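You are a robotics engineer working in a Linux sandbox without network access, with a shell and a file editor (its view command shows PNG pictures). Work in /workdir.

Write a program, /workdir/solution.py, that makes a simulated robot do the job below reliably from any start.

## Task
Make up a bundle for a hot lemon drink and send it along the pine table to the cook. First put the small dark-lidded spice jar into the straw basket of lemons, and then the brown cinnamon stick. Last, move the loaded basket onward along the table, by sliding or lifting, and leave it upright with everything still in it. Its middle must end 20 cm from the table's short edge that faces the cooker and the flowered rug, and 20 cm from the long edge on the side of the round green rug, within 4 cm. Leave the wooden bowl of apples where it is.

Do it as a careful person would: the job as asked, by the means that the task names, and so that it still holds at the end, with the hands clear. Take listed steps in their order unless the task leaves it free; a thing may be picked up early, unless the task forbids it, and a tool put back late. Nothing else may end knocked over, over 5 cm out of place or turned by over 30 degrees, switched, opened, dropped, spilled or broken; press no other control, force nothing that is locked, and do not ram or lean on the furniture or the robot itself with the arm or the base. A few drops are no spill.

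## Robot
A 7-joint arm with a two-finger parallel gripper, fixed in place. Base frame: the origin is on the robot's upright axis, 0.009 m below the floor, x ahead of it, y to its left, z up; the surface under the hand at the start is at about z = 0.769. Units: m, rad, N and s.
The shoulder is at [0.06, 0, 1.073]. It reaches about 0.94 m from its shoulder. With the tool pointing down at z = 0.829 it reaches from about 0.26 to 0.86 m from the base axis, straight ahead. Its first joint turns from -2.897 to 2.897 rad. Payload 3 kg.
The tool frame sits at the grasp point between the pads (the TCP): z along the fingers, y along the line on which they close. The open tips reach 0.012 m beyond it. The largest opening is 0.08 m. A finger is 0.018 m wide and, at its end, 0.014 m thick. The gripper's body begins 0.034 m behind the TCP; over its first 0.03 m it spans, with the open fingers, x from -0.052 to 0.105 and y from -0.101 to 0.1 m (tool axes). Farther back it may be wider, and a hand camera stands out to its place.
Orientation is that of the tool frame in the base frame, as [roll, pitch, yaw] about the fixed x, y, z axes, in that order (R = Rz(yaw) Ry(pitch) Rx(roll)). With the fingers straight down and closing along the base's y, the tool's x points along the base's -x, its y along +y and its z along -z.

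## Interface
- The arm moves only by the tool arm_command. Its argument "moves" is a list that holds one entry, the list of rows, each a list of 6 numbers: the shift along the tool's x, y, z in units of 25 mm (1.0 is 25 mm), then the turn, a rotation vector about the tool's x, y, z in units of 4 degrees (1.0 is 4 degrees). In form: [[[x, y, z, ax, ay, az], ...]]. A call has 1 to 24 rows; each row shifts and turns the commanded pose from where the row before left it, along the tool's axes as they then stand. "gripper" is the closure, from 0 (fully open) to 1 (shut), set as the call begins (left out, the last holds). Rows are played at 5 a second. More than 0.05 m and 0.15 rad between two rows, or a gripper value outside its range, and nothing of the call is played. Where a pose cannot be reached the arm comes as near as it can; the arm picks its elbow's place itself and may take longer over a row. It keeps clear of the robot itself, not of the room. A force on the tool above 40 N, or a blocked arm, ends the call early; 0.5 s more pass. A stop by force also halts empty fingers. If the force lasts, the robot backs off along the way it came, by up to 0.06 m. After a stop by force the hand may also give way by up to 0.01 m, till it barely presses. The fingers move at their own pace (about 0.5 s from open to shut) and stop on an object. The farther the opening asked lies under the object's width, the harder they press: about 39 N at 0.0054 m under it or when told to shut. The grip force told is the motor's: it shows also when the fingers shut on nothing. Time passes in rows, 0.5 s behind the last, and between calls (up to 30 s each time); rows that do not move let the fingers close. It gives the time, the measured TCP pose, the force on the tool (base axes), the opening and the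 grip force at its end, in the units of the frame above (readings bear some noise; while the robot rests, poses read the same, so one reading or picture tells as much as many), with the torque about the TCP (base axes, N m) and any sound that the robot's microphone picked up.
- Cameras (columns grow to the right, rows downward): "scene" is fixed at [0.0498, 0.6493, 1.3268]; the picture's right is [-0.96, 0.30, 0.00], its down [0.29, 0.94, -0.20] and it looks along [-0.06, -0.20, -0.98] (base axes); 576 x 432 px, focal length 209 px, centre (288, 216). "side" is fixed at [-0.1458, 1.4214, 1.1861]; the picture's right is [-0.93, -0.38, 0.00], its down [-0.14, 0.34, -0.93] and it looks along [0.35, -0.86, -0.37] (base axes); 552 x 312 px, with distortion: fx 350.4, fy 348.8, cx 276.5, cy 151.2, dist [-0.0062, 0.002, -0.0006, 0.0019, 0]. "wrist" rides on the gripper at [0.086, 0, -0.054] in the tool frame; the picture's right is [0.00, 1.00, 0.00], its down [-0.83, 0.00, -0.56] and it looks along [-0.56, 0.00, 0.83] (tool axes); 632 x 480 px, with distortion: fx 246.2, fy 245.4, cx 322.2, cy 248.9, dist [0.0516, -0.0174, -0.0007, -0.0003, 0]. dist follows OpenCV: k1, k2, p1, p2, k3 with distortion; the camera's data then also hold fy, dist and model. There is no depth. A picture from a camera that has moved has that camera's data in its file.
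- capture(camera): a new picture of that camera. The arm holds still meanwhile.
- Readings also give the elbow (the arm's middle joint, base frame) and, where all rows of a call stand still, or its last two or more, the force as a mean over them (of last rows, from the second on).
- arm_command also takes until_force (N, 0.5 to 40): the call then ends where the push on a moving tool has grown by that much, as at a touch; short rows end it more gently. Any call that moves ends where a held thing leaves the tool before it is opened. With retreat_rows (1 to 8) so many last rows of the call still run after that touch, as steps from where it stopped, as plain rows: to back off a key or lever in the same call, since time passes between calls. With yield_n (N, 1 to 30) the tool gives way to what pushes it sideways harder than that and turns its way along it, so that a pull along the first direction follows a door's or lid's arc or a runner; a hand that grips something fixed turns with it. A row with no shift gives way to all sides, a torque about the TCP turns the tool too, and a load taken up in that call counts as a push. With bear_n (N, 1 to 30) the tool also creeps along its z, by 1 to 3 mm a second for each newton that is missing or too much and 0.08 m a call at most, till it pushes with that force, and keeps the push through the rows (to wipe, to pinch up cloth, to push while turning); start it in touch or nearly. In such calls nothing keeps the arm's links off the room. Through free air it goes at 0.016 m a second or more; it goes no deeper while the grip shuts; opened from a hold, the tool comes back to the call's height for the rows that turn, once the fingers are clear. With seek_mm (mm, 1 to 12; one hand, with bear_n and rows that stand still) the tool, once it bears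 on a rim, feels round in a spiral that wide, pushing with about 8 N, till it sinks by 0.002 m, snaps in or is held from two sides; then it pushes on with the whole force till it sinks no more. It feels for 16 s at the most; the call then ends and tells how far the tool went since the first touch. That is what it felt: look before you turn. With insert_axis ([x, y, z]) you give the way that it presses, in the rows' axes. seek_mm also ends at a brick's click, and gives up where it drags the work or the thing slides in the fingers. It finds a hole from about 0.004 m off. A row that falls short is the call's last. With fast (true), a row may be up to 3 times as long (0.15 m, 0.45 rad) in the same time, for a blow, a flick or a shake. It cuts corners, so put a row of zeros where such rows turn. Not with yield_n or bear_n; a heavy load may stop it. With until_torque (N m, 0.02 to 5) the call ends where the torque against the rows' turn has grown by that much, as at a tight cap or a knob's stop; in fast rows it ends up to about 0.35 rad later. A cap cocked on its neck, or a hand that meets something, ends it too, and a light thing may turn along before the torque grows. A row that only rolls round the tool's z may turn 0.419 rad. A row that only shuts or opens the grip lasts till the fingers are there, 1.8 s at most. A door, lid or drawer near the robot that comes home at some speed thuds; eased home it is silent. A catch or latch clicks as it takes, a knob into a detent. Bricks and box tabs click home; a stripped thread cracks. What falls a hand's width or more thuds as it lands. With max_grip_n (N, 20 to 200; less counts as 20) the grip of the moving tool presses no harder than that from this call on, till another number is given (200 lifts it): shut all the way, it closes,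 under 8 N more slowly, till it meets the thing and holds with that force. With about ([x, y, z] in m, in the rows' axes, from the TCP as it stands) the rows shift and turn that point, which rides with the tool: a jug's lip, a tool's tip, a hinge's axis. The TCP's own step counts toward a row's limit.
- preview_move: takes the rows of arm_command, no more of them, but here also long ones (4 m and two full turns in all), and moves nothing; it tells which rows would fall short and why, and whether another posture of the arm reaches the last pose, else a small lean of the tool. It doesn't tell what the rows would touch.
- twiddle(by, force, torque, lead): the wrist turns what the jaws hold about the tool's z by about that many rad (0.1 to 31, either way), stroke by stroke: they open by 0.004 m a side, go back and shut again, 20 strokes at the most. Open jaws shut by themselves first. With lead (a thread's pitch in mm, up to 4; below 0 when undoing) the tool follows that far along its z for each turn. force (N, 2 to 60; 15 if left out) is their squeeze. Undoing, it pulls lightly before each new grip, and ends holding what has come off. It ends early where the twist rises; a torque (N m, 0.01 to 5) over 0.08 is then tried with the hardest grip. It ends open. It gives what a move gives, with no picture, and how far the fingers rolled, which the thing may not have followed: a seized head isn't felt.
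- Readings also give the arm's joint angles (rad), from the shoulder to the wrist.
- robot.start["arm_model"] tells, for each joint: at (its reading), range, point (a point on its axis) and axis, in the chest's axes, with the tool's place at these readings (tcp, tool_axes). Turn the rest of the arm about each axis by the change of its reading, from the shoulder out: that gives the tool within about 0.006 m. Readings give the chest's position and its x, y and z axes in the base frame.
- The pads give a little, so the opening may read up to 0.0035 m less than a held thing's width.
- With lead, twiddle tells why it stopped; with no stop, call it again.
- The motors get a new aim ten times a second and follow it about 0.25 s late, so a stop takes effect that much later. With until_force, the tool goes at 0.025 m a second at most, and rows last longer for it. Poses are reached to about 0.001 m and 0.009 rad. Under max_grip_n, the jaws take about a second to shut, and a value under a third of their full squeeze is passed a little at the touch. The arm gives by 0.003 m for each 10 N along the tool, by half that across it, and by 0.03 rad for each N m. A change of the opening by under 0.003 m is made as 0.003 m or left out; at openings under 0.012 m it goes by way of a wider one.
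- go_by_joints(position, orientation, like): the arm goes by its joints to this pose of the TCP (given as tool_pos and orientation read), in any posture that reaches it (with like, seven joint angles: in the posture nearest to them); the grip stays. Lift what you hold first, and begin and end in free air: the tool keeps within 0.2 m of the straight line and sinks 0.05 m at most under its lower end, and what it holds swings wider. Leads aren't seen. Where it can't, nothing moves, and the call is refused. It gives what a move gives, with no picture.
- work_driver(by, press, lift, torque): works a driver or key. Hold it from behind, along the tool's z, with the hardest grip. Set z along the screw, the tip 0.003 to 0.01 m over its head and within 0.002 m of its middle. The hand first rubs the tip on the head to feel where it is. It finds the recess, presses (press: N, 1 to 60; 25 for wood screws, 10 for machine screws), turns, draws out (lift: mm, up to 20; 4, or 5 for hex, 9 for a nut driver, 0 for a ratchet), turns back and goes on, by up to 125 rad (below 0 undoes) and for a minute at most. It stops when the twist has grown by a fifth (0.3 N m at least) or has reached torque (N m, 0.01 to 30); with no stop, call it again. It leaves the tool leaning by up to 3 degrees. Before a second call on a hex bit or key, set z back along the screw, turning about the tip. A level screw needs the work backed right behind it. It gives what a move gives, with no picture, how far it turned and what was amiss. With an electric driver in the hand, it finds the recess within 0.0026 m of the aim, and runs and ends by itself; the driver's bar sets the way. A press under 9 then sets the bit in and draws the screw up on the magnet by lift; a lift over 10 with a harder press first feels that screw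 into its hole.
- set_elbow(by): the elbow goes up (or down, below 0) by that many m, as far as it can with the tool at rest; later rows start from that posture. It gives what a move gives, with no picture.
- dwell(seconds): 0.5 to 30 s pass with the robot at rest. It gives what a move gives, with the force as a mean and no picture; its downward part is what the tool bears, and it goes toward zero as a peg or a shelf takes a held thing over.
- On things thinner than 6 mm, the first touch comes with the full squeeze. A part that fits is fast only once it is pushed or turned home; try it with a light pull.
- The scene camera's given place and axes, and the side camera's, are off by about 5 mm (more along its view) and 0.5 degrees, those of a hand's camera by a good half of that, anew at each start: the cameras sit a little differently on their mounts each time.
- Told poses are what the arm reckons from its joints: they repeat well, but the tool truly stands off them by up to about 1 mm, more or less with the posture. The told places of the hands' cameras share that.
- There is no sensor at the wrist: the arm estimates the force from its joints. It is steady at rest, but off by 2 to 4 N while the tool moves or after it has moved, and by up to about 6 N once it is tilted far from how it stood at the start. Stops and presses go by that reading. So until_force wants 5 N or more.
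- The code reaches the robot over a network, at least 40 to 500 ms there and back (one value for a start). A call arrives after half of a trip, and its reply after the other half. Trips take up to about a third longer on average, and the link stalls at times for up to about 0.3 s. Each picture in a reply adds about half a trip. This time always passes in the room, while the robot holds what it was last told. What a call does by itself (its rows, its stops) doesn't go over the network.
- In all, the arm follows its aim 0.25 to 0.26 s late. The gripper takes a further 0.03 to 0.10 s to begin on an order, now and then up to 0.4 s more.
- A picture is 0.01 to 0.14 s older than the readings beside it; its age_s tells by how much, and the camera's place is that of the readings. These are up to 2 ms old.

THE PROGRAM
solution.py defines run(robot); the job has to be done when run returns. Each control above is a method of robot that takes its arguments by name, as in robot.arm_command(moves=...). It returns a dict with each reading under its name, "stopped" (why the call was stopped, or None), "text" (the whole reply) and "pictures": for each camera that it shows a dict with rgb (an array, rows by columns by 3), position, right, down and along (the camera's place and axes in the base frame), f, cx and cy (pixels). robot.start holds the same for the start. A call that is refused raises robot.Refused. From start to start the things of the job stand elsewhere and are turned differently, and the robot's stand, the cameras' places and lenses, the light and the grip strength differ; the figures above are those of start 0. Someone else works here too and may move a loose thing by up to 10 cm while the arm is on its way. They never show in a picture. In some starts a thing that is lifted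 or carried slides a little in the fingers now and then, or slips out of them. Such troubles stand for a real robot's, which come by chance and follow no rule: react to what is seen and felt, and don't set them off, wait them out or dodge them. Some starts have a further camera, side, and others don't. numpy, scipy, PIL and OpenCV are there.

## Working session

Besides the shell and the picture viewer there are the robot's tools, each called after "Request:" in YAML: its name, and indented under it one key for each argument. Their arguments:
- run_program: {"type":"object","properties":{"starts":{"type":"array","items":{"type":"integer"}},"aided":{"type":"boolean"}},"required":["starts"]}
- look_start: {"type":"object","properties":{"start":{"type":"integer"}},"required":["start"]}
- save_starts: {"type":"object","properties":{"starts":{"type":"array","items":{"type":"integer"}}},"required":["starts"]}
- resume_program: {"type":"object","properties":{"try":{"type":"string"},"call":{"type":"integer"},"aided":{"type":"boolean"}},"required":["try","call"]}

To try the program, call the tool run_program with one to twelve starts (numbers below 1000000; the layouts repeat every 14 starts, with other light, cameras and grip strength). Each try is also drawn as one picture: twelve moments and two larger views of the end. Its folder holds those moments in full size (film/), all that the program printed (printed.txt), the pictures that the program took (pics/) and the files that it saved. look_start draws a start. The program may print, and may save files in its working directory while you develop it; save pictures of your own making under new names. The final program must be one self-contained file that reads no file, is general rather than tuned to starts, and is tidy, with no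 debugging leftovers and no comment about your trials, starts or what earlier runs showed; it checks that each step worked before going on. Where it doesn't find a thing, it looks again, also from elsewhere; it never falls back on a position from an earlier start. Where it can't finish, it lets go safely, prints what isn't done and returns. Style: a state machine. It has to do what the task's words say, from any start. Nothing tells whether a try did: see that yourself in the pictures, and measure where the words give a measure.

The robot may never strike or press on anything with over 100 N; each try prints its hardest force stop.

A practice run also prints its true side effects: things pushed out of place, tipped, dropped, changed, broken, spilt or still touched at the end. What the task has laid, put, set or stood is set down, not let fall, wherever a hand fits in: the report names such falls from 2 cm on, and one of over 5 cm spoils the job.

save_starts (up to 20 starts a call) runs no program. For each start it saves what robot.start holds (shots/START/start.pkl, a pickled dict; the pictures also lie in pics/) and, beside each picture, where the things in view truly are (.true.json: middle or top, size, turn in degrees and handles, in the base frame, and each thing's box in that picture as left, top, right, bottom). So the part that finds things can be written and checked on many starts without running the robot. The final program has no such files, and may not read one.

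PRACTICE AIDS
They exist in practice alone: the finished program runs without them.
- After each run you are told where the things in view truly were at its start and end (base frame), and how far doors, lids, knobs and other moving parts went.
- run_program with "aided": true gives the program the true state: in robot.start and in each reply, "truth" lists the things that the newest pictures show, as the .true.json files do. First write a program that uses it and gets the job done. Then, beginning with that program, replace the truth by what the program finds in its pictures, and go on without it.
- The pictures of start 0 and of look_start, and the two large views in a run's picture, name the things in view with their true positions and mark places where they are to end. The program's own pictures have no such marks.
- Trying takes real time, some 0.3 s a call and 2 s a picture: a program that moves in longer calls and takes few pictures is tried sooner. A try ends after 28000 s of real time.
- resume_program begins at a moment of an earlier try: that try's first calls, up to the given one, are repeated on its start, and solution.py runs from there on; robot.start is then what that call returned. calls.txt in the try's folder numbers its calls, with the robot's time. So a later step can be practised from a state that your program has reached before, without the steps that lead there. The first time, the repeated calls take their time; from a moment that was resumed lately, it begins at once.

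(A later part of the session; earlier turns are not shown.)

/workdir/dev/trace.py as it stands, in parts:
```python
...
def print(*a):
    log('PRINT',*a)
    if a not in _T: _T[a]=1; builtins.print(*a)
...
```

Request:
run_program:
  starts: [70003,70017,70031,70045,70012,70013,70014,70015,70016,70018,70019,70020]
  aided: false

```text
start 70003: the program ran to its end; ended at 217 s after 152 calls; force stops 0; side effects: none; picture: runs/039_start70003/film.png
truly, at the start (base frame, m): cloves jar middle [0.58, 0.233, 0.799], turned 18.0 degrees; straw basket middle [0.566, 0.552, 0.781], turned 47.0 degrees; cinnamon quill middle [0.135, 0.406, 0.762], turned 147.0 degrees; pine table top [0.265, 0.473, 0.756], turned 47.0 degrees; lemon middle [0.511, 0.519, 0.786], turned -94.0 degrees; red apple middle [0.383, 0.672, 0.825], turned -43.0 degrees; red apple middle [0.296, 0.699, 0.823], turned -173.0 degrees; lemon middle [0.518, 0.592, 0.787], turned -166.0 degrees; lemon middle [0.581, 0.491, 0.787], turned -22.0 degrees; teak fruit bowl middle [0.346, 0.706, 0.8], turned 47.0 degrees; red apple middle [0.365, 0.752, 0.823], turned 67.0 degrees; lemon middle [0.59, 0.61, 0.786], turned 122.0 degrees; lemon middle [0.629, 0.546, 0.788], turned 50.0 degrees
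truly, at the end (base frame, m): cloves jar middle [-0.018, 0.766, 0.803], turned 46.0 degrees; straw basket middle [-0.026, 0.762, 0.781], turned 52.0 degrees; cinnamon quill middle [-0.057, 0.717, 0.766], turned -18.0 degrees; pine table top [0.265, 0.473, 0.756], turned 47.0 degrees; lemon middle [-0.089, 0.742, 0.786], turned -123.0 degrees; lemon middle [-0.078, 0.798, 0.787], turned -160.0 degrees; lemon middle [0.0, 0.705, 0.787], turned -7.0 degrees; lemon middle [0.039, 0.762, 0.788], turned 55.0 degrees; lemon middle [-0.007, 0.822, 0.786], turned 127.0 degrees; red apple middle [0.296, 0.699, 0.823], turned -173.0 degrees; teak fruit bowl middle [0.346, 0.706, 0.8], turned 47.0 degrees; red apple middle [0.365, 0.752, 0.823], turned 67.0 degrees
The jar and the stick are in the basket, which stands 0.9 cm from the cook's place.

start 70017: the program ran to its end; ended at 252 s after 139 calls; force stops 0; side effects: none; picture: runs/039_start70017/film.png
truly, at the start (base frame, m): cloves jar middle [0.58, 0.233, 0.799], turned 17.0 degrees; straw basket middle [0.566, 0.552, 0.781], turned 47.0 degrees; cinnamon quill middle [0.135, 0.405, 0.762], turned 146.0 degrees; pine table top [0.265, 0.472, 0.756], turned 47.0 degrees; lemon middle [0.511, 0.519, 0.786], turned -94.0 degrees; lemon middle [0.581, 0.49, 0.787], turned -22.0 degrees; lemon middle [0.518, 0.592, 0.787], turned -166.0 degrees; red apple middle [0.383, 0.672, 0.825], turned -43.0 degrees; lemon middle [0.63, 0.546, 0.788], turned 50.0 degrees
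truly, at the end (base frame, m): cloves jar middle [-0.018, 0.764, 0.803], turned 45.0 degrees; straw basket middle [-0.015, 0.76, 0.781], turned 52.0 degrees; cinnamon quill middle [0.026, 0.724, 0.766], turned 67.0 degrees; pine table top [0.265, 0.472, 0.756], turned 47.0 degrees; lemon middle [-0.067, 0.723, 0.786], turned -89.0 degrees; lemon middle [-0.067, 0.797, 0.787], turned -160.0 degrees; lemon middle [-0.004, 0.698, 0.787], turned -35.0 degrees; lemon middle [0.0, 0.824, 0.786], turned 129.0 degrees; lemon middle [0.048, 0.778, 0.788], turned 78.0 degrees; red apple middle [0.296, 0.699, 0.823], turned -173.0 degrees; teak fruit bowl middle [0.347, 0.706, 0.8], turned 47.0 degrees; red apple middle [0.366, 0.752, 0.823], turned 67.0 degrees
The jar and the stick are in the basket, which stands 0.7 cm from the cook's place.

start 70031: the program ran to its end; ended at 351 s after 205 calls; force stops 0; side effects: none; picture: runs/039_start70031/film.png
truly, at the start (base frame, m): cloves jar middle [0.58, 0.233, 0.799], turned 17.0 degrees; straw basket middle [0.566, 0.552, 0.781], turned 47.0 degrees; cinnamon quill middle [0.135, 0.405, 0.762], turned 146.0 degrees; pine table top [0.265, 0.472, 0.756], turned 47.0 degrees; red apple middle [0.296, 0.699, 0.823], turned -173.0 degrees; red apple middle [0.383, 0.672, 0.825], turned -43.0 degrees
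truly, at the end (base frame, m): cloves jar middle [-0.017, 0.765, 0.803], turned 76.0 degrees; straw basket middle [-0.013, 0.759, 0.781], turned 73.0 degrees; cinnamon quill middle [-0.011, 0.705, 0.766], turned 160.0 degrees; pine table top [0.265, 0.472, 0.756], turned 47.0 degrees; lemon middle [-0.077, 0.778, 0.787], turned -138.0 degrees; lemon middle [-0.073, 0.72, 0.786], turned -112.0 degrees; lemon middle [-0.02, 0.821, 0.786], turned 150.0 degrees; lemon middle [0.034, 0.714, 0.787], turned 22.0 degrees; lemon middle [0.046, 0.781, 0.788], turned 77.0 degrees; red apple middle [0.296, 0.699, 0.823], turned -173.0 degrees; teak fruit bowl middle [0.347, 0.706, 0.8], turned 47.0 degrees; red apple middle [0.366, 0.752, 0.823], turned 67.0 degrees
STOW_STICK: the thing slipped out of the fingers.
The jar and the stick are in the basket, which stands 0.5 cm from the cook's place.

start 70045: the program ran to its end; ended at 197 s after 140 calls; force stops 0; side effects: none; picture: runs/039_start70045/film.png
truly, at the start (base frame, m): cloves jar middle [0.58, 0.233, 0.799], turned 18.0 degrees; straw basket middle [0.566, 0.552, 0.781], turned 47.0 degrees; cinnamon quill middle [0.135, 0.406, 0.762], turned 147.0 degrees; pine table top [0.265, 0.473, 0.756], turned 47.0 degrees; lemon middle [0.511, 0.519, 0.786], turned -94.0 degrees; lemon middle [0.581, 0.491, 0.787], turned -22.0 degrees; lemon middle [0.518, 0.592, 0.787], turned -166.0 degrees; lemon middle [0.629, 0.546, 0.788], turned 50.0 degrees; lemon middle [0.59, 0.61, 0.786], turned 122.0 degrees; red apple middle [0.383, 0.672, 0.825], turned -43.0 degrees
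truly, at the end (base frame, m): cloves jar middle [-0.013, 0.761, 0.803], turned 45.0 degrees; straw basket middle [-0.02, 0.76, 0.781], turned 53.0 degrees; cinnamon quill middle [-0.05, 0.713, 0.766], turned -9.0 degrees; pine table top [0.265, 0.473, 0.756], turned 47.0 degrees; lemon middle [-0.083, 0.737, 0.786], turned -121.0 degrees; lemon middle [-0.072, 0.795, 0.787], turned -159.0 degrees; lemon middle [0.009, 0.703, 0.787], turned 1.0 degrees; lemon middle [0.044, 0.76, 0.788], turned 55.0 degrees; lemon middle [-0.002, 0.82, 0.786], turned 128.0 degrees; red apple middle [0.296, 0.699, 0.823], turned -173.0 degrees; teak fruit bowl middle [0.346, 0.706, 0.8], turned 47.0 degrees; red apple middle [0.365, 0.752, 0.823], turned 67.0 degrees
The jar and the stick are in the basket, which stands 0.9 cm from the cook's place.

start 70012: the program ran to its end; ended at 228 s after 169 calls; force stops 0; side effects: none; picture: runs/039_start70012/film.png
truly, at the start (base frame, m): cloves jar middle [0.461, -0.083, 0.808], turned -23.0 degrees; straw basket middle [0.745, 0.065, 0.791], turned 6.0 degrees; cinnamon quill middle [0.488, 0.16, 0.772], turned 130.0 degrees; pine table top [0.466, 0.204, 0.766], turned 6.0 degrees; lemon middle [0.681, 0.076, 0.796], turned -135.0 degrees; lemon middle [0.715, 0.009, 0.796], turned -63.0 degrees
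truly, at the end (base frame, m): cloves jar middle [0.455, 0.603, 0.813], turned -7.0 degrees; straw basket middle [0.444, 0.606, 0.791], turned 5.0 degrees; cinnamon quill middle [0.395, 0.604, 0.777], turned 120.0 degrees; pine table top [0.466, 0.204, 0.766], turned 6.0 degrees; lemon middle [0.388, 0.643, 0.796], turned -172.0 degrees; lemon middle [0.419, 0.549, 0.796], turned -57.0 degrees; lemon middle [0.439, 0.671, 0.797], turned 152.0 degrees; lemon middle [0.489, 0.56, 0.798], turned 8.0 degrees; lemon middle [0.503, 0.634, 0.796], turned 80.0 degrees; red apple middle [0.639, 0.354, 0.832], turned 146.0 degrees; teak fruit bowl middle [0.681, 0.326, 0.81], turned 6.0 degrees; red apple middle [0.725, 0.348, 0.832], turned 26.0 degrees
The jar and the stick are in the basket, which stands 0.4 cm from the cook's place.

start 70013: the program ran to its end; ended at 209 s after 157 calls; force stops 0; side effects: none; picture: runs/039_start70013/film.png
truly, at the start (base frame, m): cloves jar middle [0.226, 0.445, 0.811], turned 48.0 degrees; straw basket middle [0.62, 0.519, 0.794], turned 45.0 degrees; cinnamon quill middle [0.479, 0.375, 0.775], turned 129.0 degrees; pine table top [0.315, 0.454, 0.769], turned 45.0 degrees; red apple middle [0.357, 0.679, 0.836], turned -175.0 degrees
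truly, at the end (base frame, m): cloves jar middle [0.056, 0.758, 0.816], turned 14.0 degrees; straw basket middle [0.048, 0.758, 0.794], turned 38.0 degrees; cinnamon quill middle [0.004, 0.731, 0.78], turned 151.0 degrees; pine table top [0.315, 0.454, 0.769], turned 45.0 degrees; lemon middle [-0.02, 0.759, 0.799], turned -137.0 degrees; lemon middle [0.058, 0.695, 0.799], turned -21.0 degrees; lemon middle [0.014, 0.81, 0.8], turned -177.0 degrees; lemon middle [0.114, 0.739, 0.801], turned 40.0 degrees; lemon middle [0.089, 0.806, 0.799], turned 108.0 degrees; red apple middle [0.357, 0.679, 0.836], turned -175.0 degrees; teak fruit bowl middle [0.408, 0.683, 0.813], turned 45.0 degrees; red apple middle [0.429, 0.728, 0.836], turned 65.0 degrees
The jar and the stick are in the basket, which stands 0.4 cm from the cook's place.

start 70014: the program ran to its end; ended at 197 s after 143 calls; force stops 0; side effects: none; picture: runs/039_start70014/film.png
truly, at the start (base frame, m): cloves jar middle [0.349, 0.284, 0.812], turned 106.0 degrees; straw basket middle [0.554, 0.556, 0.796], turned 45.0 degrees; cinnamon quill middle [0.038, 0.572, 0.775], turned -116.0 degrees; pine table top [0.25, 0.489, 0.769], turned 45.0 degrees; red apple middle [0.29, 0.714, 0.836], turned -175.0 degrees
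truly, at the end (base frame, m): cloves jar middle [-0.011, 0.796, 0.817], turned 114.0 degrees; straw basket middle [-0.011, 0.786, 0.796], turned 49.0 degrees; cinnamon quill middle [-0.042, 0.737, 0.78], turned 171.0 degrees; pine table top [0.25, 0.489, 0.769], turned 45.0 degrees; lemon middle [-0.075, 0.762, 0.801], turned -109.0 degrees; lemon middle [-0.064, 0.828, 0.802], turned -164.0 degrees; lemon middle [0.011, 0.725, 0.801], turned -13.0 degrees; lemon middle [0.011, 0.849, 0.801], turned 124.0 degrees; lemon middle [0.055, 0.783, 0.803], turned 52.0 degrees; red apple middle [0.29, 0.714, 0.836], turned -175.0 degrees; teak fruit bowl middle [0.341, 0.719, 0.813], turned 45.0 degrees; red apple middle [0.361, 0.764, 0.836], turned 65.0 degrees
The jar and the stick are in the basket, which stands 1.0 cm from the cook's place.

start 70015: the program ran to its end; ended at 218 s after 155 calls; force stops 0; side effects: none; picture: runs/039_start70015/film.png
truly, at the start (base frame, m): cloves jar middle [0.409, 0.405, 0.797], turned 40.0 degrees; straw basket middle [0.596, 0.534, 0.781], turned 45.0 degrees; cinnamon quill middle [0.164, 0.495, 0.761], turned 131.0 degrees; pine table top [0.292, 0.47, 0.755], turned 45.0 degrees; lemon middle [0.538, 0.503, 0.786], turned -96.0 degrees; lemon middle [0.609, 0.47, 0.786], turned -24.0 degrees
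truly, at the end (base frame, m): cloves jar middle [0.035, 0.796, 0.802], turned 37.0 degrees; straw basket middle [0.036, 0.785, 0.781], turned 38.0 degrees; cinnamon quill middle [0.051, 0.738, 0.766], turned -133.0 degrees; pine table top [0.292, 0.47, 0.755], turned 45.0 degrees; lemon middle [-0.025, 0.762, 0.786], turned -103.0 degrees; lemon middle [0.018, 0.718, 0.786], turned -67.0 degrees; lemon middle [-0.005, 0.835, 0.787], turned -176.0 degrees; lemon middle [0.102, 0.775, 0.788], turned 49.0 degrees; lemon middle [0.07, 0.84, 0.786], turned 113.0 degrees; red apple middle [0.334, 0.695, 0.822], turned -175.0 degrees; teak fruit bowl middle [0.385, 0.699, 0.799], turned 45.0 degrees; red apple middle [0.406, 0.744, 0.822], turned 65.0 degrees
The jar and the stick are in the basket, which stands 1.2 cm from the cook's place.

start 70016: the program ran to its end; ended at 284 s after 193 calls; force stops 0; side effects: none; picture: runs/039_start70016/film.png
truly, at the start (base frame, m): cloves jar middle [0.419, 0.454, 0.809], turned -102.0 degrees; straw basket middle [0.576, 0.577, 0.792], turned 49.0 degrees; cinnamon quill middle [0.369, 0.324, 0.772], turned -15.0 degrees; pine table top [0.278, 0.489, 0.766], turned 49.0 degrees
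truly, at the end (base frame, m): cloves jar middle [-0.002, 0.779, 0.813], turned -105.0 degrees; straw basket middle [-0.007, 0.776, 0.792], turned 49.0 degrees; cinnamon quill middle [-0.042, 0.732, 0.777], turned -14.0 degrees; pine table top [0.278, 0.489, 0.766], turned 49.0 degrees; lemon middle [-0.076, 0.758, 0.796], turned -125.0 degrees; lemon middle [-0.059, 0.815, 0.798], turned -164.0 degrees; lemon middle [0.016, 0.715, 0.797], turned -9.0 degrees; lemon middle [0.056, 0.771, 0.799], turned 52.0 degrees; lemon middle [0.014, 0.835, 0.797], turned 124.0 degrees; red apple middle [0.302, 0.717, 0.833], turned -171.0 degrees; teak fruit bowl middle [0.352, 0.725, 0.81], turned 49.0 degrees; red apple middle [0.37, 0.771, 0.833], turned 69.0 degrees
The jar and the stick are in the basket, which stands 0.1 cm from the cook's place.

start 70018: the program ran to its end; ended at 230 s after 149 calls; force stops 0; side effects: none; picture: runs/039_start70018/film.png
truly, at the start (base frame, m): cloves jar middle [0.205, 0.317, 0.798], turned 121.0 degrees; straw basket middle [0.573, 0.487, 0.782], turned 44.0 degrees; cinnamon quill middle [0.241, 0.371, 0.762], turned -114.0 degrees; pine table top [0.268, 0.425, 0.756], turned 44.0 degrees
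truly, at the end (base frame, m): cloves jar middle [0.001, 0.728, 0.803], turned 100.0 degrees; straw basket middle [0.004, 0.727, 0.782], turned 45.0 degrees; cinnamon quill middle [0.041, 0.685, 0.767], turned -111.0 degrees; pine table top [0.268, 0.425, 0.756], turned 44.0 degrees; lemon middle [0.007, 0.659, 0.788], turned -42.0 degrees; lemon middle [0.072, 0.733, 0.79], turned 58.0 degrees; lemon middle [-0.057, 0.695, 0.787], turned -96.0 degrees; lemon middle [0.031, 0.79, 0.788], turned 120.0 degrees; lemon middle [-0.046, 0.774, 0.789], turned -168.0 degrees; red apple middle [0.312, 0.65, 0.822], turned -176.0 degrees; teak fruit bowl middle [0.362, 0.653, 0.8], turned 44.0 degrees; red apple middle [0.384, 0.698, 0.822], turned 64.0 degrees; red apple middle [0.397, 0.617, 0.824], turned -46.0 degrees
The jar and the stick are in the basket, which stands 0.5 cm from the cook's place.

start 70019: the program ran to its end; ended at 203 s after 152 calls; force stops 0; side effects: none; picture: runs/039_start70019/film.png
truly, at the start (base frame, m): cloves jar middle [0.616, -0.104, 0.795], turned -22.0 degrees; straw basket middle [0.814, 0.095, 0.779], turned 7.0 degrees; cinnamon quill middle [0.555, 0.291, 0.759], turned 100.0 degrees; pine table top [0.533, 0.23, 0.752], turned 7.0 degrees
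truly, at the end (base frame, m): cloves jar middle [0.518, 0.631, 0.8], turned -5.0 degrees; straw basket middle [0.51, 0.635, 0.779], turned 7.0 degrees; cinnamon quill middle [0.456, 0.63, 0.764], turned 118.0 degrees; pine table top [0.533, 0.23, 0.752], turned 7.0 degrees; lemon middle [0.447, 0.671, 0.784], turned -169.0 degrees; lemon middle [0.482, 0.575, 0.785], turned -61.0 degrees; lemon middle [0.5, 0.703, 0.786], turned 154.0 degrees; lemon middle [0.559, 0.587, 0.787], turned 10.0 degrees; lemon middle [0.57, 0.667, 0.785], turned 83.0 degrees; red apple middle [0.704, 0.382, 0.819], turned 147.0 degrees; teak fruit bowl middle [0.747, 0.354, 0.796], turned 7.0 degrees; red apple middle [0.791, 0.377, 0.819], turned 27.0 degrees
The jar and the stick are in the basket, which stands 0.3 cm from the cook's place.

start 70020: the program ran to its end; ended at 290 s after 199 calls; force stops 0; side effects: none; picture: runs/039_start70020/film.png
truly, at the start (base frame, m): cloves jar middle [0.45, -0.196, 0.811], turned 50.0 degrees; straw basket middle [0.727, -0.003, 0.794], turned -1.0 degrees; cinnamon quill middle [0.461, 0.016, 0.775], turned 130.0 degrees; pine table top [0.467, 0.167, 0.768], turned -1.0 degrees; lemon middle [0.665, 0.016, 0.799], turned -142.0 degrees; red apple middle [0.695, 0.213, 0.837], turned -91.0 degrees; red apple middle [0.656, 0.296, 0.835], turned 139.0 degrees; lemon middle [0.725, 0.061, 0.8], turned 146.0 degrees; lemon middle [0.691, -0.056, 0.8], turned -70.0 degrees; teak fruit bowl middle [0.695, 0.263, 0.813], turned -1.0 degrees
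truly, at the end (base frame, m): cloves jar middle [0.504, 0.562, 0.816], turned 59.0 degrees; straw basket middle [0.497, 0.567, 0.794], turned -3.0 degrees; cinnamon quill middle [0.447, 0.575, 0.779], turned 111.0 degrees; pine table top [0.467, 0.167, 0.768], turned -1.0 degrees; lemon middle [0.443, 0.614, 0.799], turned 179.0 degrees; lemon middle [0.459, 0.515, 0.8], turned -71.0 degrees; lemon middle [0.499, 0.633, 0.8], turned 145.0 degrees; lemon middle [0.533, 0.514, 0.801], turned 0.0 degrees; lemon middle [0.557, 0.587, 0.799], turned 72.0 degrees; red apple middle [0.656, 0.296, 0.835], turned 139.0 degrees; teak fruit bowl middle [0.695, 0.263, 0.813], turned -1.0 degrees; red apple middle [0.742, 0.28, 0.835], turned 19.0 degrees; red apple middle [0.695, 0.213, 0.837], turned -91.0 degrees
STOW_JAR: the thing slipped out of the fingers.
The jar and the stick are in the basket, which stands 0.3 cm from the cook's place.
```

```bash
cd /workdir && cat > dev/off.py <<'E'
import sys, numpy as np, cv2, glob
TAB={0:(0.25,0.489,45),1:(0.292,0.47,45),2:(0.278,0.489,49),3:(0.265,0.473,47),4:(0.268,0.425,44),5:(0.533,0.23,7),6:(0.467,0.167,-1),7:(0.266,0.47,45),8:(0.397,-0.276,-45),9:(0.455,0.144,3),10:(0.302,0.432,38),11:(0.28,0.463,48),12:(0.466,0.204,6),13:(0.315,0.454,45)}
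run=sys.argv[1]; out=[]
for a in sys.argv[2:]:
    s,bx,by=a.split(','); x,y,t=TAB[int(s)%14]; t=np.radians(t); u=np.array([np.cos(t),np.sin(t)]); v=np.array([-u[1],u[0]])
    out.append('%s: %.1f cm'%(s,100*np.linalg.norm(np.array([float(bx)-x,float(by)-y])-0.029*u-0.409*v)))
print('; '.join(out)); tiles=[]
for f in sorted(glob.glob(f'runs/{run}_start*/film.png')):
    im=cv2.resize(cv2.imread(f)[600:1000,696:1224],(370,280)); cv2.putText(im,f.split('/')[1],(5,272),0,0.6,(0,0,255),2); tiles.append(im)
cv2.imwrite(f'/tmp/ends{run}.png',np.vstack([np.hstack(tiles[i:i+4]) for i in (0,4,8)]))
E
python dev/off.py 039 70003,-0.026,0.762 70017,-0.015,0.76 70031,-0.013,0.759 70045,-0.02,0.76 70012,0.444,0.606 70013,0.048,0.758 70014,-0.011,0.786 70015,0.036,0.785 70016,-0.007,0.776 70018,0.004,0.727 70019,0.51,0.635 70020,0.497,0.567
```

```text
70003: 1.6 cm; 70017: 1.3 cm; 70031: 1.4 cm; 70045: 1.4 cm; 70012: 1.1 cm; 70013: 0.6 cm; 70014: 1.5 cm; 70015: 1.4 cm; 70016: 0.6 cm; 70018: 1.2 cm; 70019: 0.5 cm; 70020: 1.0 cm
```

View /tmp/ends039.png

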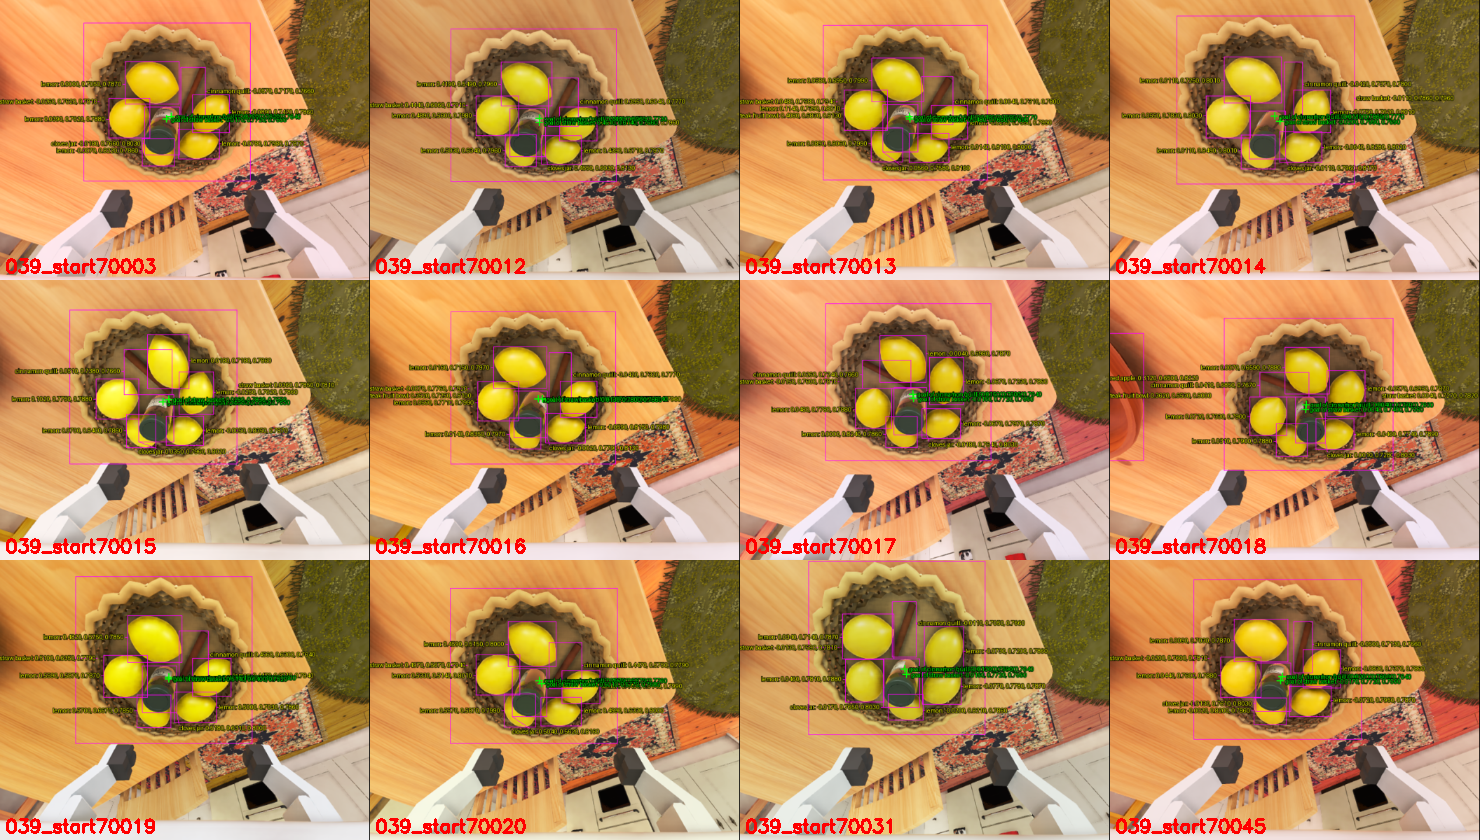

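Request:
run_program:
  starts: [140007,140008,140009,140010,140011,280002,280007,280008,280009,280011,280012,280013]
  aided: false

```text
start 140007: the program ran to its end; ended at 210 s after 139 calls; force stops 0; side effects: none; picture: runs/040_start140007/film.png
truly, at the start (base frame, m): cloves jar middle [0.549, 0.289, 0.799], turned -146.0 degrees; straw basket middle [0.57, 0.535, 0.783], turned 45.0 degrees; cinnamon quill middle [0.163, 0.583, 0.762], turned 120.0 degrees; pine table top [0.266, 0.47, 0.756], turned 45.0 degrees; red apple middle [0.308, 0.695, 0.823], turned -175.0 degrees; red apple middle [0.394, 0.664, 0.825], turned -45.0 degrees; teak fruit bowl middle [0.358, 0.699, 0.8], turned 45.0 degrees; red apple middle [0.38, 0.744, 0.823], turned 65.0 degrees
truly, at the end (base frame, m): cloves jar middle [-0.007, 0.783, 0.804], turned -129.0 degrees; straw basket middle [0.002, 0.78, 0.783], turned 45.0 degrees; cinnamon quill middle [0.04, 0.741, 0.767], turned -138.0 degrees; pine table top [0.266, 0.47, 0.756], turned 45.0 degrees; lemon middle [-0.058, 0.75, 0.788], turned -97.0 degrees; lemon middle [0.0, 0.712, 0.789], turned -49.0 degrees; lemon middle [-0.051, 0.829, 0.789], turned -170.0 degrees; lemon middle [0.072, 0.78, 0.791], turned 65.0 degrees; lemon middle [0.03, 0.843, 0.788], turned 117.0 degrees; red apple middle [0.308, 0.695, 0.823], turned -175.0 degrees; teak fruit bowl middle [0.358, 0.699, 0.8], turned 45.0 degrees; red apple middle [0.38, 0.744, 0.823], turned 65.0 degrees
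The jar and the stick are in the basket, which stands 0.5 cm from the cook's place.

start 140008: the program ran to its end; ended at 317 s after 210 calls; force stops 0; side effects: none; picture: runs/040_start140008/film.png
truly, at the start (base frame, m): cloves jar middle [0.351, -0.285, 0.802], turned -174.0 degrees; straw basket middle [0.463, -0.58, 0.784], turned -45.0 degrees; cinnamon quill middle [0.206, -0.243, 0.766], turned -36.0 degrees; pine table top [0.397, -0.275, 0.76], turned -45.0 degrees; red apple middle [0.622, -0.316, 0.826], turned 95.0 degrees; red apple middle [0.591, -0.402, 0.828], turned -135.0 degrees; lemon middle [0.432, -0.524, 0.789], turned 174.0 degrees; teak fruit bowl middle [0.626, -0.367, 0.804], turned -45.0 degrees; red apple middle [0.671, -0.388, 0.826], turned -25.0 degrees; lemon middle [0.505, -0.534, 0.79], turned 102.0 degrees; lemon middle [0.401, -0.592, 0.79], turned -114.0 degrees
truly, at the end (base frame, m): cloves jar middle [0.705, 0.003, 0.807], turned 58.0 degrees; straw basket middle [0.694, -0.004, 0.784], turned -37.0 degrees; cinnamon quill middle [0.65, 0.011, 0.77], turned -135.0 degrees; pine table top [0.397, -0.275, 0.76], turned -45.0 degrees; lemon middle [0.682, 0.066, 0.789], turned 145.0 degrees; lemon middle [0.738, 0.048, 0.79], turned 106.0 degrees; lemon middle [0.637, -0.027, 0.79], turned -97.0 degrees; lemon middle [0.755, -0.022, 0.79], turned 37.0 degrees; lemon middle [0.695, -0.067, 0.792], turned -35.0 degrees; red apple middle [0.622, -0.316, 0.826], turned 95.0 degrees; teak fruit bowl middle [0.626, -0.367, 0.804], turned -45.0 degrees; red apple middle [0.671, -0.388, 0.826], turned -25.0 degrees
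STOW_JAR: the thing slipped out of the fingers.
STOW_JAR: the thing slipped out of the fingers.
The jar and the stick are in the basket, which stands 1.2 cm from the cook's place.

start 140009: the program ran to its end; ended at 188 s after 139 calls; force stops 0; side effects: none; picture: runs/040_start140009/film.png
truly, at the start (base frame, m): cloves jar middle [0.495, 0.041, 0.809], turned -53.0 degrees; straw basket middle [0.724, -0.013, 0.793], turned 3.0 degrees; cinnamon quill middle [0.38, 0.343, 0.773], turned -81.0 degrees; pine table top [0.455, 0.144, 0.766], turned 3.0 degrees; lemon middle [0.658, 0.004, 0.798], turned -138.0 degrees; lemon middle [0.689, -0.07, 0.799], turned -66.0 degrees; lemon middle [0.718, 0.054, 0.799], turned 150.0 degrees; red apple middle [0.68, 0.202, 0.835], turned -87.0 degrees; lemon middle [0.768, -0.065, 0.801], turned 6.0 degrees; red apple middle [0.637, 0.283, 0.833], turned 143.0 degrees; lemon middle [0.786, 0.014, 0.798], turned 78.0 degrees; teak fruit bowl middle [0.677, 0.252, 0.81], turned 3.0 degrees; red apple middle [0.723, 0.271, 0.833], turned 23.0 degrees
truly, at the end (base frame, m): cloves jar middle [0.46, 0.545, 0.814], turned -54.0 degrees; straw basket middle [0.452, 0.549, 0.793], turned 7.0 degrees; cinnamon quill middle [0.399, 0.538, 0.778], turned -53.0 degrees; pine table top [0.455, 0.144, 0.766], turned 3.0 degrees; lemon middle [0.388, 0.579, 0.798], turned -164.0 degrees; lemon middle [0.44, 0.615, 0.799], turned 155.0 degrees; lemon middle [0.43, 0.485, 0.799], turned -47.0 degrees; lemon middle [0.5, 0.5, 0.801], turned 11.0 degrees; lemon middle [0.511, 0.58, 0.798], turned 83.0 degrees; red apple middle [0.637, 0.283, 0.833], turned 143.0 degrees; teak fruit bowl middle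 [0.677, 0.252, 0.81], turned 3.0 degrees; red apple middle [0.723, 0.271, 0.833], turned 23.0 degrees
The jar and the stick are in the basket, which stands 1.1 cm from the cook's place.

start 140010: the program ran to its end; ended at 264 s after 140 calls; force stops 0; side effects: none; picture: runs/040_start140010/film.png
truly, at the start (base frame, m): cloves jar middle [0.24, 0.449, 0.808], turned -21.0 degrees; straw basket middle [0.612, 0.462, 0.792], turned 38.0 degrees; cinnamon quill middle [0.225, 0.38, 0.771], turned -144.0 degrees; pine table top [0.302, 0.432, 0.766], turned 38.0 degrees
truly, at the end (base frame, m): cloves jar middle [0.067, 0.774, 0.813], turned -49.0 degrees; straw basket middle [0.069, 0.771, 0.792], turned 38.0 degrees; cinnamon quill middle [0.091, 0.715, 0.776], turned -134.0 degrees; pine table top [0.302, 0.432, 0.766], turned 38.0 degrees; lemon middle [0.006, 0.747, 0.797], turned -103.0 degrees; lemon middle [0.048, 0.702, 0.798], turned -70.0 degrees; lemon middle [0.026, 0.821, 0.798], turned -175.0 degrees; lemon middle [0.133, 0.758, 0.8], turned 49.0 degrees; lemon middle [0.103, 0.827, 0.798], turned 113.0 degrees; red apple middle [0.368, 0.651, 0.833], turned 178.0 degrees; teak fruit bowl middle [0.419, 0.649, 0.81], turned 38.0 degrees; red apple middle [0.445, 0.691, 0.833], turned 58.0 degrees
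The jar and the stick are in the basket, which stands 0.4 cm from the cook's place.

start 140011: the program ran to its end; ended at 234 s after 156 calls; force stops 0; side effects: none; picture: runs/040_start140011/film.png
truly, at the start (base frame, m): cloves jar middle [0.618, 0.285, 0.803], turned -69.0 degrees; straw basket middle [0.58, 0.548, 0.786], turned 48.0 degrees; cinnamon quill middle [0.323, 0.311, 0.767], turned -44.0 degrees; pine table top [0.28, 0.463, 0.76], turned 48.0 degrees; red apple middle [0.307, 0.691, 0.827], turned -172.0 degrees
truly, at the end (base frame, m): cloves jar middle [0.001, 0.747, 0.808], turned -46.0 degrees; straw basket middle [-0.008, 0.744, 0.786], turned 52.0 degrees; cinnamon quill middle [-0.04, 0.7, 0.771], turned -15.0 degrees; pine table top [0.28, 0.463, 0.76], turned 48.0 degrees; lemon middle [-0.073, 0.722, 0.791], turned -120.0 degrees; lemon middle [-0.061, 0.782, 0.792], turned -161.0 degrees; lemon middle [0.013, 0.683, 0.792], turned -16.0 degrees; lemon middle [0.058, 0.744, 0.794], turned 55.0 degrees; lemon middle [0.011, 0.806, 0.792], turned 127.0 degrees; red apple middle [0.307, 0.691, 0.827], turned -172.0 degrees; teak fruit bowl middle [0.357, 0.698, 0.805], turned 48.0 degrees; red apple middle [0.376, 0.744, 0.827], turned 68.0 degrees
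STOW_STICK: the thing slipped out of the fingers.
The jar and the stick are in the basket, which stands 0.5 cm from the cook's place.

start 280002: the program ran to its end; ended at 243 s after 172 calls; force stops 0; side effects: none; picture: runs/040_start280002/film.png
truly, at the start (base frame, m): cloves jar middle [0.419, 0.454, 0.809], turned -102.0 degrees; straw basket middle [0.576, 0.577, 0.792], turned 49.0 degrees; cinnamon quill middle [0.369, 0.324, 0.772], turned -15.0 degrees; pine table top [0.278, 0.489, 0.766], turned 49.0 degrees; red apple middle [0.302, 0.717, 0.833], turned -171.0 degrees; red apple middle [0.39, 0.692, 0.835], turned -41.0 degrees; teak fruit bowl middle [0.352, 0.725, 0.81], turned 49.0 degrees; red apple middle [0.37, 0.771, 0.833], turned 69.0 degrees; lemon middle [0.521, 0.542, 0.796], turned -92.0 degrees
truly, at the end (base frame, m): cloves jar middle [0.004, 0.78, 0.813], turned -99.0 degrees; straw basket middle [-0.003, 0.774, 0.792], turned 56.0 degrees; cinnamon quill middle [-0.032, 0.728, 0.777], turned -7.0 degrees; pine table top [0.278, 0.489, 0.766], turned 49.0 degrees; lemon middle [-0.067, 0.75, 0.796], turned -116.0 degrees; lemon middle [-0.056, 0.811, 0.798], turned -158.0 degrees; lemon middle [0.027, 0.718, 0.797], turned -5.0 degrees; lemon middle [0.014, 0.839, 0.797], turned 129.0 degrees; lemon middle [0.064, 0.779, 0.799], turned 59.0 degrees; red apple middle [0.302, 0.717, 0.833], turned -171.0 degrees; teak fruit bowl middle [0.352, 0.725, 0.81], turned 49.0 degrees; red apple middle [0.37, 0.771, 0.833], turned 69.0 degrees
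The jar and the stick are in the basket, which stands 1.0 cm from the cook's place.

start 280007: the program ran to its end; ended at 395 s after 234 calls; force stops 0; side effects: none; picture: runs/040_start280007/film.png
truly, at the start (base frame, m): cloves jar middle [0.549, 0.289, 0.799], turned -146.0 degrees; straw basket middle [0.57, 0.535, 0.783], turned 45.0 degrees; cinnamon quill middle [0.163, 0.583, 0.762], turned 120.0 degrees; pine table top [0.266, 0.47, 0.756], turned 45.0 degrees
truly, at the end (base frame, m): cloves jar middle [-0.005, 0.777, 0.804], turned 113.0 degrees; straw basket middle [0.003, 0.772, 0.783], turned 37.0 degrees; cinnamon quill middle [0.029, 0.722, 0.767], turned -137.0 degrees; pine table top [0.266, 0.47, 0.756], turned 45.0 degrees; lemon middle [-0.061, 0.75, 0.788], turned -104.0 degrees; lemon middle [-0.012, 0.706, 0.789], turned -62.0 degrees; lemon middle [-0.041, 0.827, 0.789], turned -176.0 degrees; lemon middle [0.069, 0.757, 0.791], turned 44.0 degrees; lemon middle [0.038, 0.831, 0.788], turned 112.0 degrees; red apple middle [0.308, 0.695, 0.823], turned -175.0 degrees; teak fruit bowl middle [0.358, 0.699, 0.8], turned 45.0 degrees; red apple middle [0.38, 0.744, 0.823], turned 65.0 degrees
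STOW_JAR: the thing slipped out of the fingers.
STAND_JAR_UP: the thing slipped out of the fingers.
The jar and the stick are in the basket, which stands 0.1 cm from the cook's place.

start 280008: the program ran to its end; ended at 399 s after 251 calls; force stops 0; side effects: none; picture: runs/040_start280008/film.png
truly, at the start (base frame, m): cloves jar middle [0.351, -0.285, 0.802], turned -174.0 degrees; straw basket middle [0.463, -0.58, 0.784], turned -45.0 degrees; cinnamon quill middle [0.206, -0.243, 0.766], turned -36.0 degrees; pine table top [0.397, -0.275, 0.76], turned -45.0 degrees; red apple middle [0.622, -0.316, 0.826], turned 95.0 degrees; red apple middle [0.591, -0.402, 0.828], turned -135.0 degrees; teak fruit bowl middle [0.626, -0.367, 0.804], turned -45.0 degrees; red apple middle [0.671, -0.388, 0.826], turned -25.0 degrees
truly, at the end (base frame, m): cloves jar middle [0.694, -0.011, 0.807], turned -93.0 degrees; straw basket middle [0.691, -0.002, 0.784], turned -38.0 degrees; cinnamon quill middle [0.653, 0.03, 0.77], turned -102.0 degrees; pine table top [0.397, -0.275, 0.76], turned -45.0 degrees; lemon middle [0.672, 0.062, 0.789], turned 143.0 degrees; lemon middle [0.728, 0.05, 0.79], turned 110.0 degrees; lemon middle [0.632, -0.024, 0.79], turned -107.0 degrees; lemon middle [0.75, -0.02, 0.79], turned 38.0 degrees; lemon middle [0.691, -0.066, 0.792], turned -35.0 degrees; red apple middle [0.622, -0.316, 0.826], turned 95.0 degrees; teak fruit bowl middle [0.626, -0.367, 0.804], turned -45.0 degrees; red apple middle [0.671, -0.388, 0.826], turned -25.0 degrees
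STOW_JAR: the thing slipped out of the fingers.
STOW_JAR: the thing slipped out of the fingers.
The jar and the stick are in the basket, which stands 1.2 cm from the cook's place.

start 280009: the program ran to its end; ended at 226 s after 157 calls; force stops 0; side effects: none; picture: runs/040_start280009/film.png
truly, at the start (base frame, m): cloves jar middle [0.495, 0.041, 0.809], turned -53.0 degrees; straw basket middle [0.724, -0.013, 0.793], turned 3.0 degrees; cinnamon quill middle [0.38, 0.343, 0.773], turned -81.0 degrees; pine table top [0.455, 0.144, 0.766], turned 3.0 degrees; lemon middle [0.658, 0.004, 0.798], turned -138.0 degrees; red apple middle [0.68, 0.202, 0.835], turned -87.0 degrees; lemon middle [0.718, 0.054, 0.799], turned 150.0 degrees; lemon middle [0.689, -0.07, 0.799], turned -66.0 degrees; red apple middle [0.637, 0.283, 0.833], turned 143.0 degrees; lemon middle [0.768, -0.065, 0.801], turned 6.0 degrees; lemon middle [0.786, 0.014, 0.798], turned 78.0 degrees; teak fruit bowl middle [0.677, 0.252, 0.81], turned 3.0 degrees; red apple middle [0.723, 0.271, 0.833], turned 23.0 degrees
truly, at the end (base frame, m): cloves jar middle [0.463, 0.546, 0.814], turned -55.0 degrees; straw basket middle [0.454, 0.549, 0.793], turned 8.0 degrees; cinnamon quill middle [0.399, 0.539, 0.777], turned -147.0 degrees; pine table top [0.455, 0.144, 0.766], turned 3.0 degrees; lemon middle [0.389, 0.579, 0.798], turned -160.0 degrees; lemon middle [0.442, 0.616, 0.799], turned 155.0 degrees; lemon middle [0.434, 0.487, 0.799], turned -45.0 degrees; lemon middle [0.503, 0.501, 0.801], turned 11.0 degrees; lemon middle [0.513, 0.581, 0.798], turned 83.0 degrees; red apple middle [0.637, 0.283, 0.833], turned 143.0 degrees; teak fruit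 bowl middle [0.677, 0.252, 0.81], turned 3.0 degrees; red apple middle [0.723, 0.271, 0.833], turned 23.0 degrees
STOW_STICK: the thing slipped out of the fingers.
The jar and the stick are in the basket, which stands 1.0 cm from the cook's place.

start 280011: the program ran to its end; ended at 260 s after 155 calls; force stops 0; side effects: none; picture: runs/040_start280011/film.png
truly, at the start (base frame, m): cloves jar middle [0.618, 0.285, 0.803], turned -69.0 degrees; straw basket middle [0.58, 0.548, 0.786], turned 48.0 degrees; cinnamon quill middle [0.323, 0.311, 0.767], turned -44.0 degrees; pine table top [0.28, 0.463, 0.76], turned 48.0 degrees; red apple middle [0.307, 0.691, 0.827], turned -172.0 degrees; red apple middle [0.395, 0.665, 0.829], turned -42.0 degrees; teak fruit bowl middle [0.357, 0.698, 0.805], turned 48.0 degrees
truly, at the end (base frame, m): cloves jar middle [-0.001, 0.744, 0.808], turned -50.0 degrees; straw basket middle [-0.009, 0.743, 0.786], turned 52.0 degrees; cinnamon quill middle [-0.041, 0.699, 0.771], turned -10.0 degrees; pine table top [0.28, 0.463, 0.76], turned 48.0 degrees; lemon middle [-0.074, 0.722, 0.791], turned -118.0 degrees; lemon middle [-0.063, 0.781, 0.792], turned -161.0 degrees; lemon middle [0.017, 0.685, 0.792], turned -6.0 degrees; lemon middle [0.056, 0.744, 0.794], turned 55.0 degrees; lemon middle [0.009, 0.805, 0.792], turned 127.0 degrees; red apple middle [0.307, 0.691, 0.827], turned -172.0 degrees; teak fruit bowl middle [0.357, 0.698, 0.805], turned 48.0 degrees; red apple middle [0.376, 0.744, 0.827], turned 68.0 degrees
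STOW_JAR: the thing slipped out of the fingers.
The jar and the stick are in the basket, which stands 0.7 cm from the cook's place.

start 280012: the program ran to its end; ended at 195 s after 138 calls; force stops 0; side effects: none; picture: runs/040_start280012/film.png
truly, at the start (base frame, m): cloves jar middle [0.461, -0.083, 0.808], turned -23.0 degrees; straw basket middle [0.745, 0.065, 0.791], turned 6.0 degrees; cinnamon quill middle [0.488, 0.159, 0.772], turned 130.0 degrees; pine table top [0.466, 0.203, 0.766], turned 6.0 degrees; red apple middle [0.639, 0.354, 0.832], turned 146.0 degrees; red apple middle [0.687, 0.276, 0.834], turned -84.0 degrees; teak fruit bowl middle [0.681, 0.325, 0.81], turned 6.0 degrees; red apple middle [0.726, 0.347, 0.832], turned 26.0 degrees; lemon middle [0.681, 0.076, 0.796], turned -135.0 degrees; lemon middle [0.735, 0.127, 0.797], turned 153.0 degrees
truly, at the end (base frame, m): cloves jar middle [0.449, 0.614, 0.813], turned -4.0 degrees; straw basket middle [0.446, 0.604, 0.791], turned 7.0 degrees; cinnamon quill middle [0.443, 0.553, 0.777], turned -155.0 degrees; pine table top [0.466, 0.203, 0.766], turned 6.0 degrees; lemon middle [0.383, 0.616, 0.796], turned -134.0 degrees; lemon middle [0.404, 0.553, 0.796], turned -86.0 degrees; lemon middle [0.436, 0.667, 0.797], turned 154.0 degrees; lemon middle [0.498, 0.566, 0.798], turned 21.0 degrees; lemon middle [0.502, 0.634, 0.796], turned 82.0 degrees; red apple middle [0.639, 0.354, 0.832], turned 146.0 degrees; teak fruit bowl middle [0.681, 0.325, 0.81], turned 6.0 degrees; red apple middle [0.726, 0.347, 0.832], turned 26.0 degrees
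The jar and the stick are in the basket, which stands 0.3 cm from the cook's place.

start 280013: the program ran to its end; ended at 305 s after 188 calls; force stops 0; side effects: none; picture: runs/040_start280013/film.png
truly, at the start (base frame, m): cloves jar middle [0.226, 0.445, 0.811], turned 48.0 degrees; straw basket middle [0.62, 0.519, 0.794], turned 45.0 degrees; cinnamon quill middle [0.479, 0.375, 0.775], turned 129.0 degrees; pine table top [0.315, 0.454, 0.769], turned 45.0 degrees; red apple middle [0.357, 0.679, 0.836], turned -175.0 degrees
truly, at the end (base frame, m): cloves jar middle [0.058, 0.762, 0.816], turned 27.0 degrees; straw basket middle [0.051, 0.759, 0.794], turned 45.0 degrees; cinnamon quill middle [0.012, 0.727, 0.78], turned 93.0 degrees; pine table top [0.315, 0.454, 0.769], turned 45.0 degrees; lemon middle [-0.018, 0.752, 0.799], turned -131.0 degrees; lemon middle [0.068, 0.698, 0.799], turned -17.0 degrees; lemon middle [0.006, 0.806, 0.8], turned -166.0 degrees; lemon middle [0.114, 0.751, 0.801], turned 48.0 degrees; lemon middle [0.077, 0.817, 0.799], turned 120.0 degrees; red apple middle [0.357, 0.679, 0.836], turned -175.0 degrees; teak fruit bowl middle [0.408, 0.683, 0.813], turned 45.0 degrees; red apple middle [0.429, 0.728, 0.836], turned 65.0 degrees
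STOW_JAR: the thing slipped out of the fingers.
STOW_STICK: the thing slipped out of the fingers.
The jar and the stick are in the basket, which stands 0.1 cm from the cook's place.
```

```bash
cd /workdir && python dev/off.py 040 140007,0.002,0.78 140008,0.694,-0.004 140009,0.452,0.549 140010,0.069,0.771 140011,-0.008,0.744 280002,-0.003,0.774 280007,0.003,0.772 280008,0.691,-0.002 280009,0.454,0.549 280011,-0.009,0.743 280012,0.446,0.604 280013,0.051,0.759; md5sum solution.py; wc -l solution.py
```

```text
140007: 0.5 cm; 140008: 1.3 cm; 140009: 1.2 cm; 140010: 0.4 cm; 140011: 1.5 cm; 280002: 1.0 cm; 280007: 1.0 cm; 280008: 1.7 cm; 280009: 1.0 cm; 280011: 1.6 cm; 280012: 1.2 cm; 280013: 0.7 cm
203bb922fc676c85989ba1ce9bbe0413  solution.py
1817 solution.py
```

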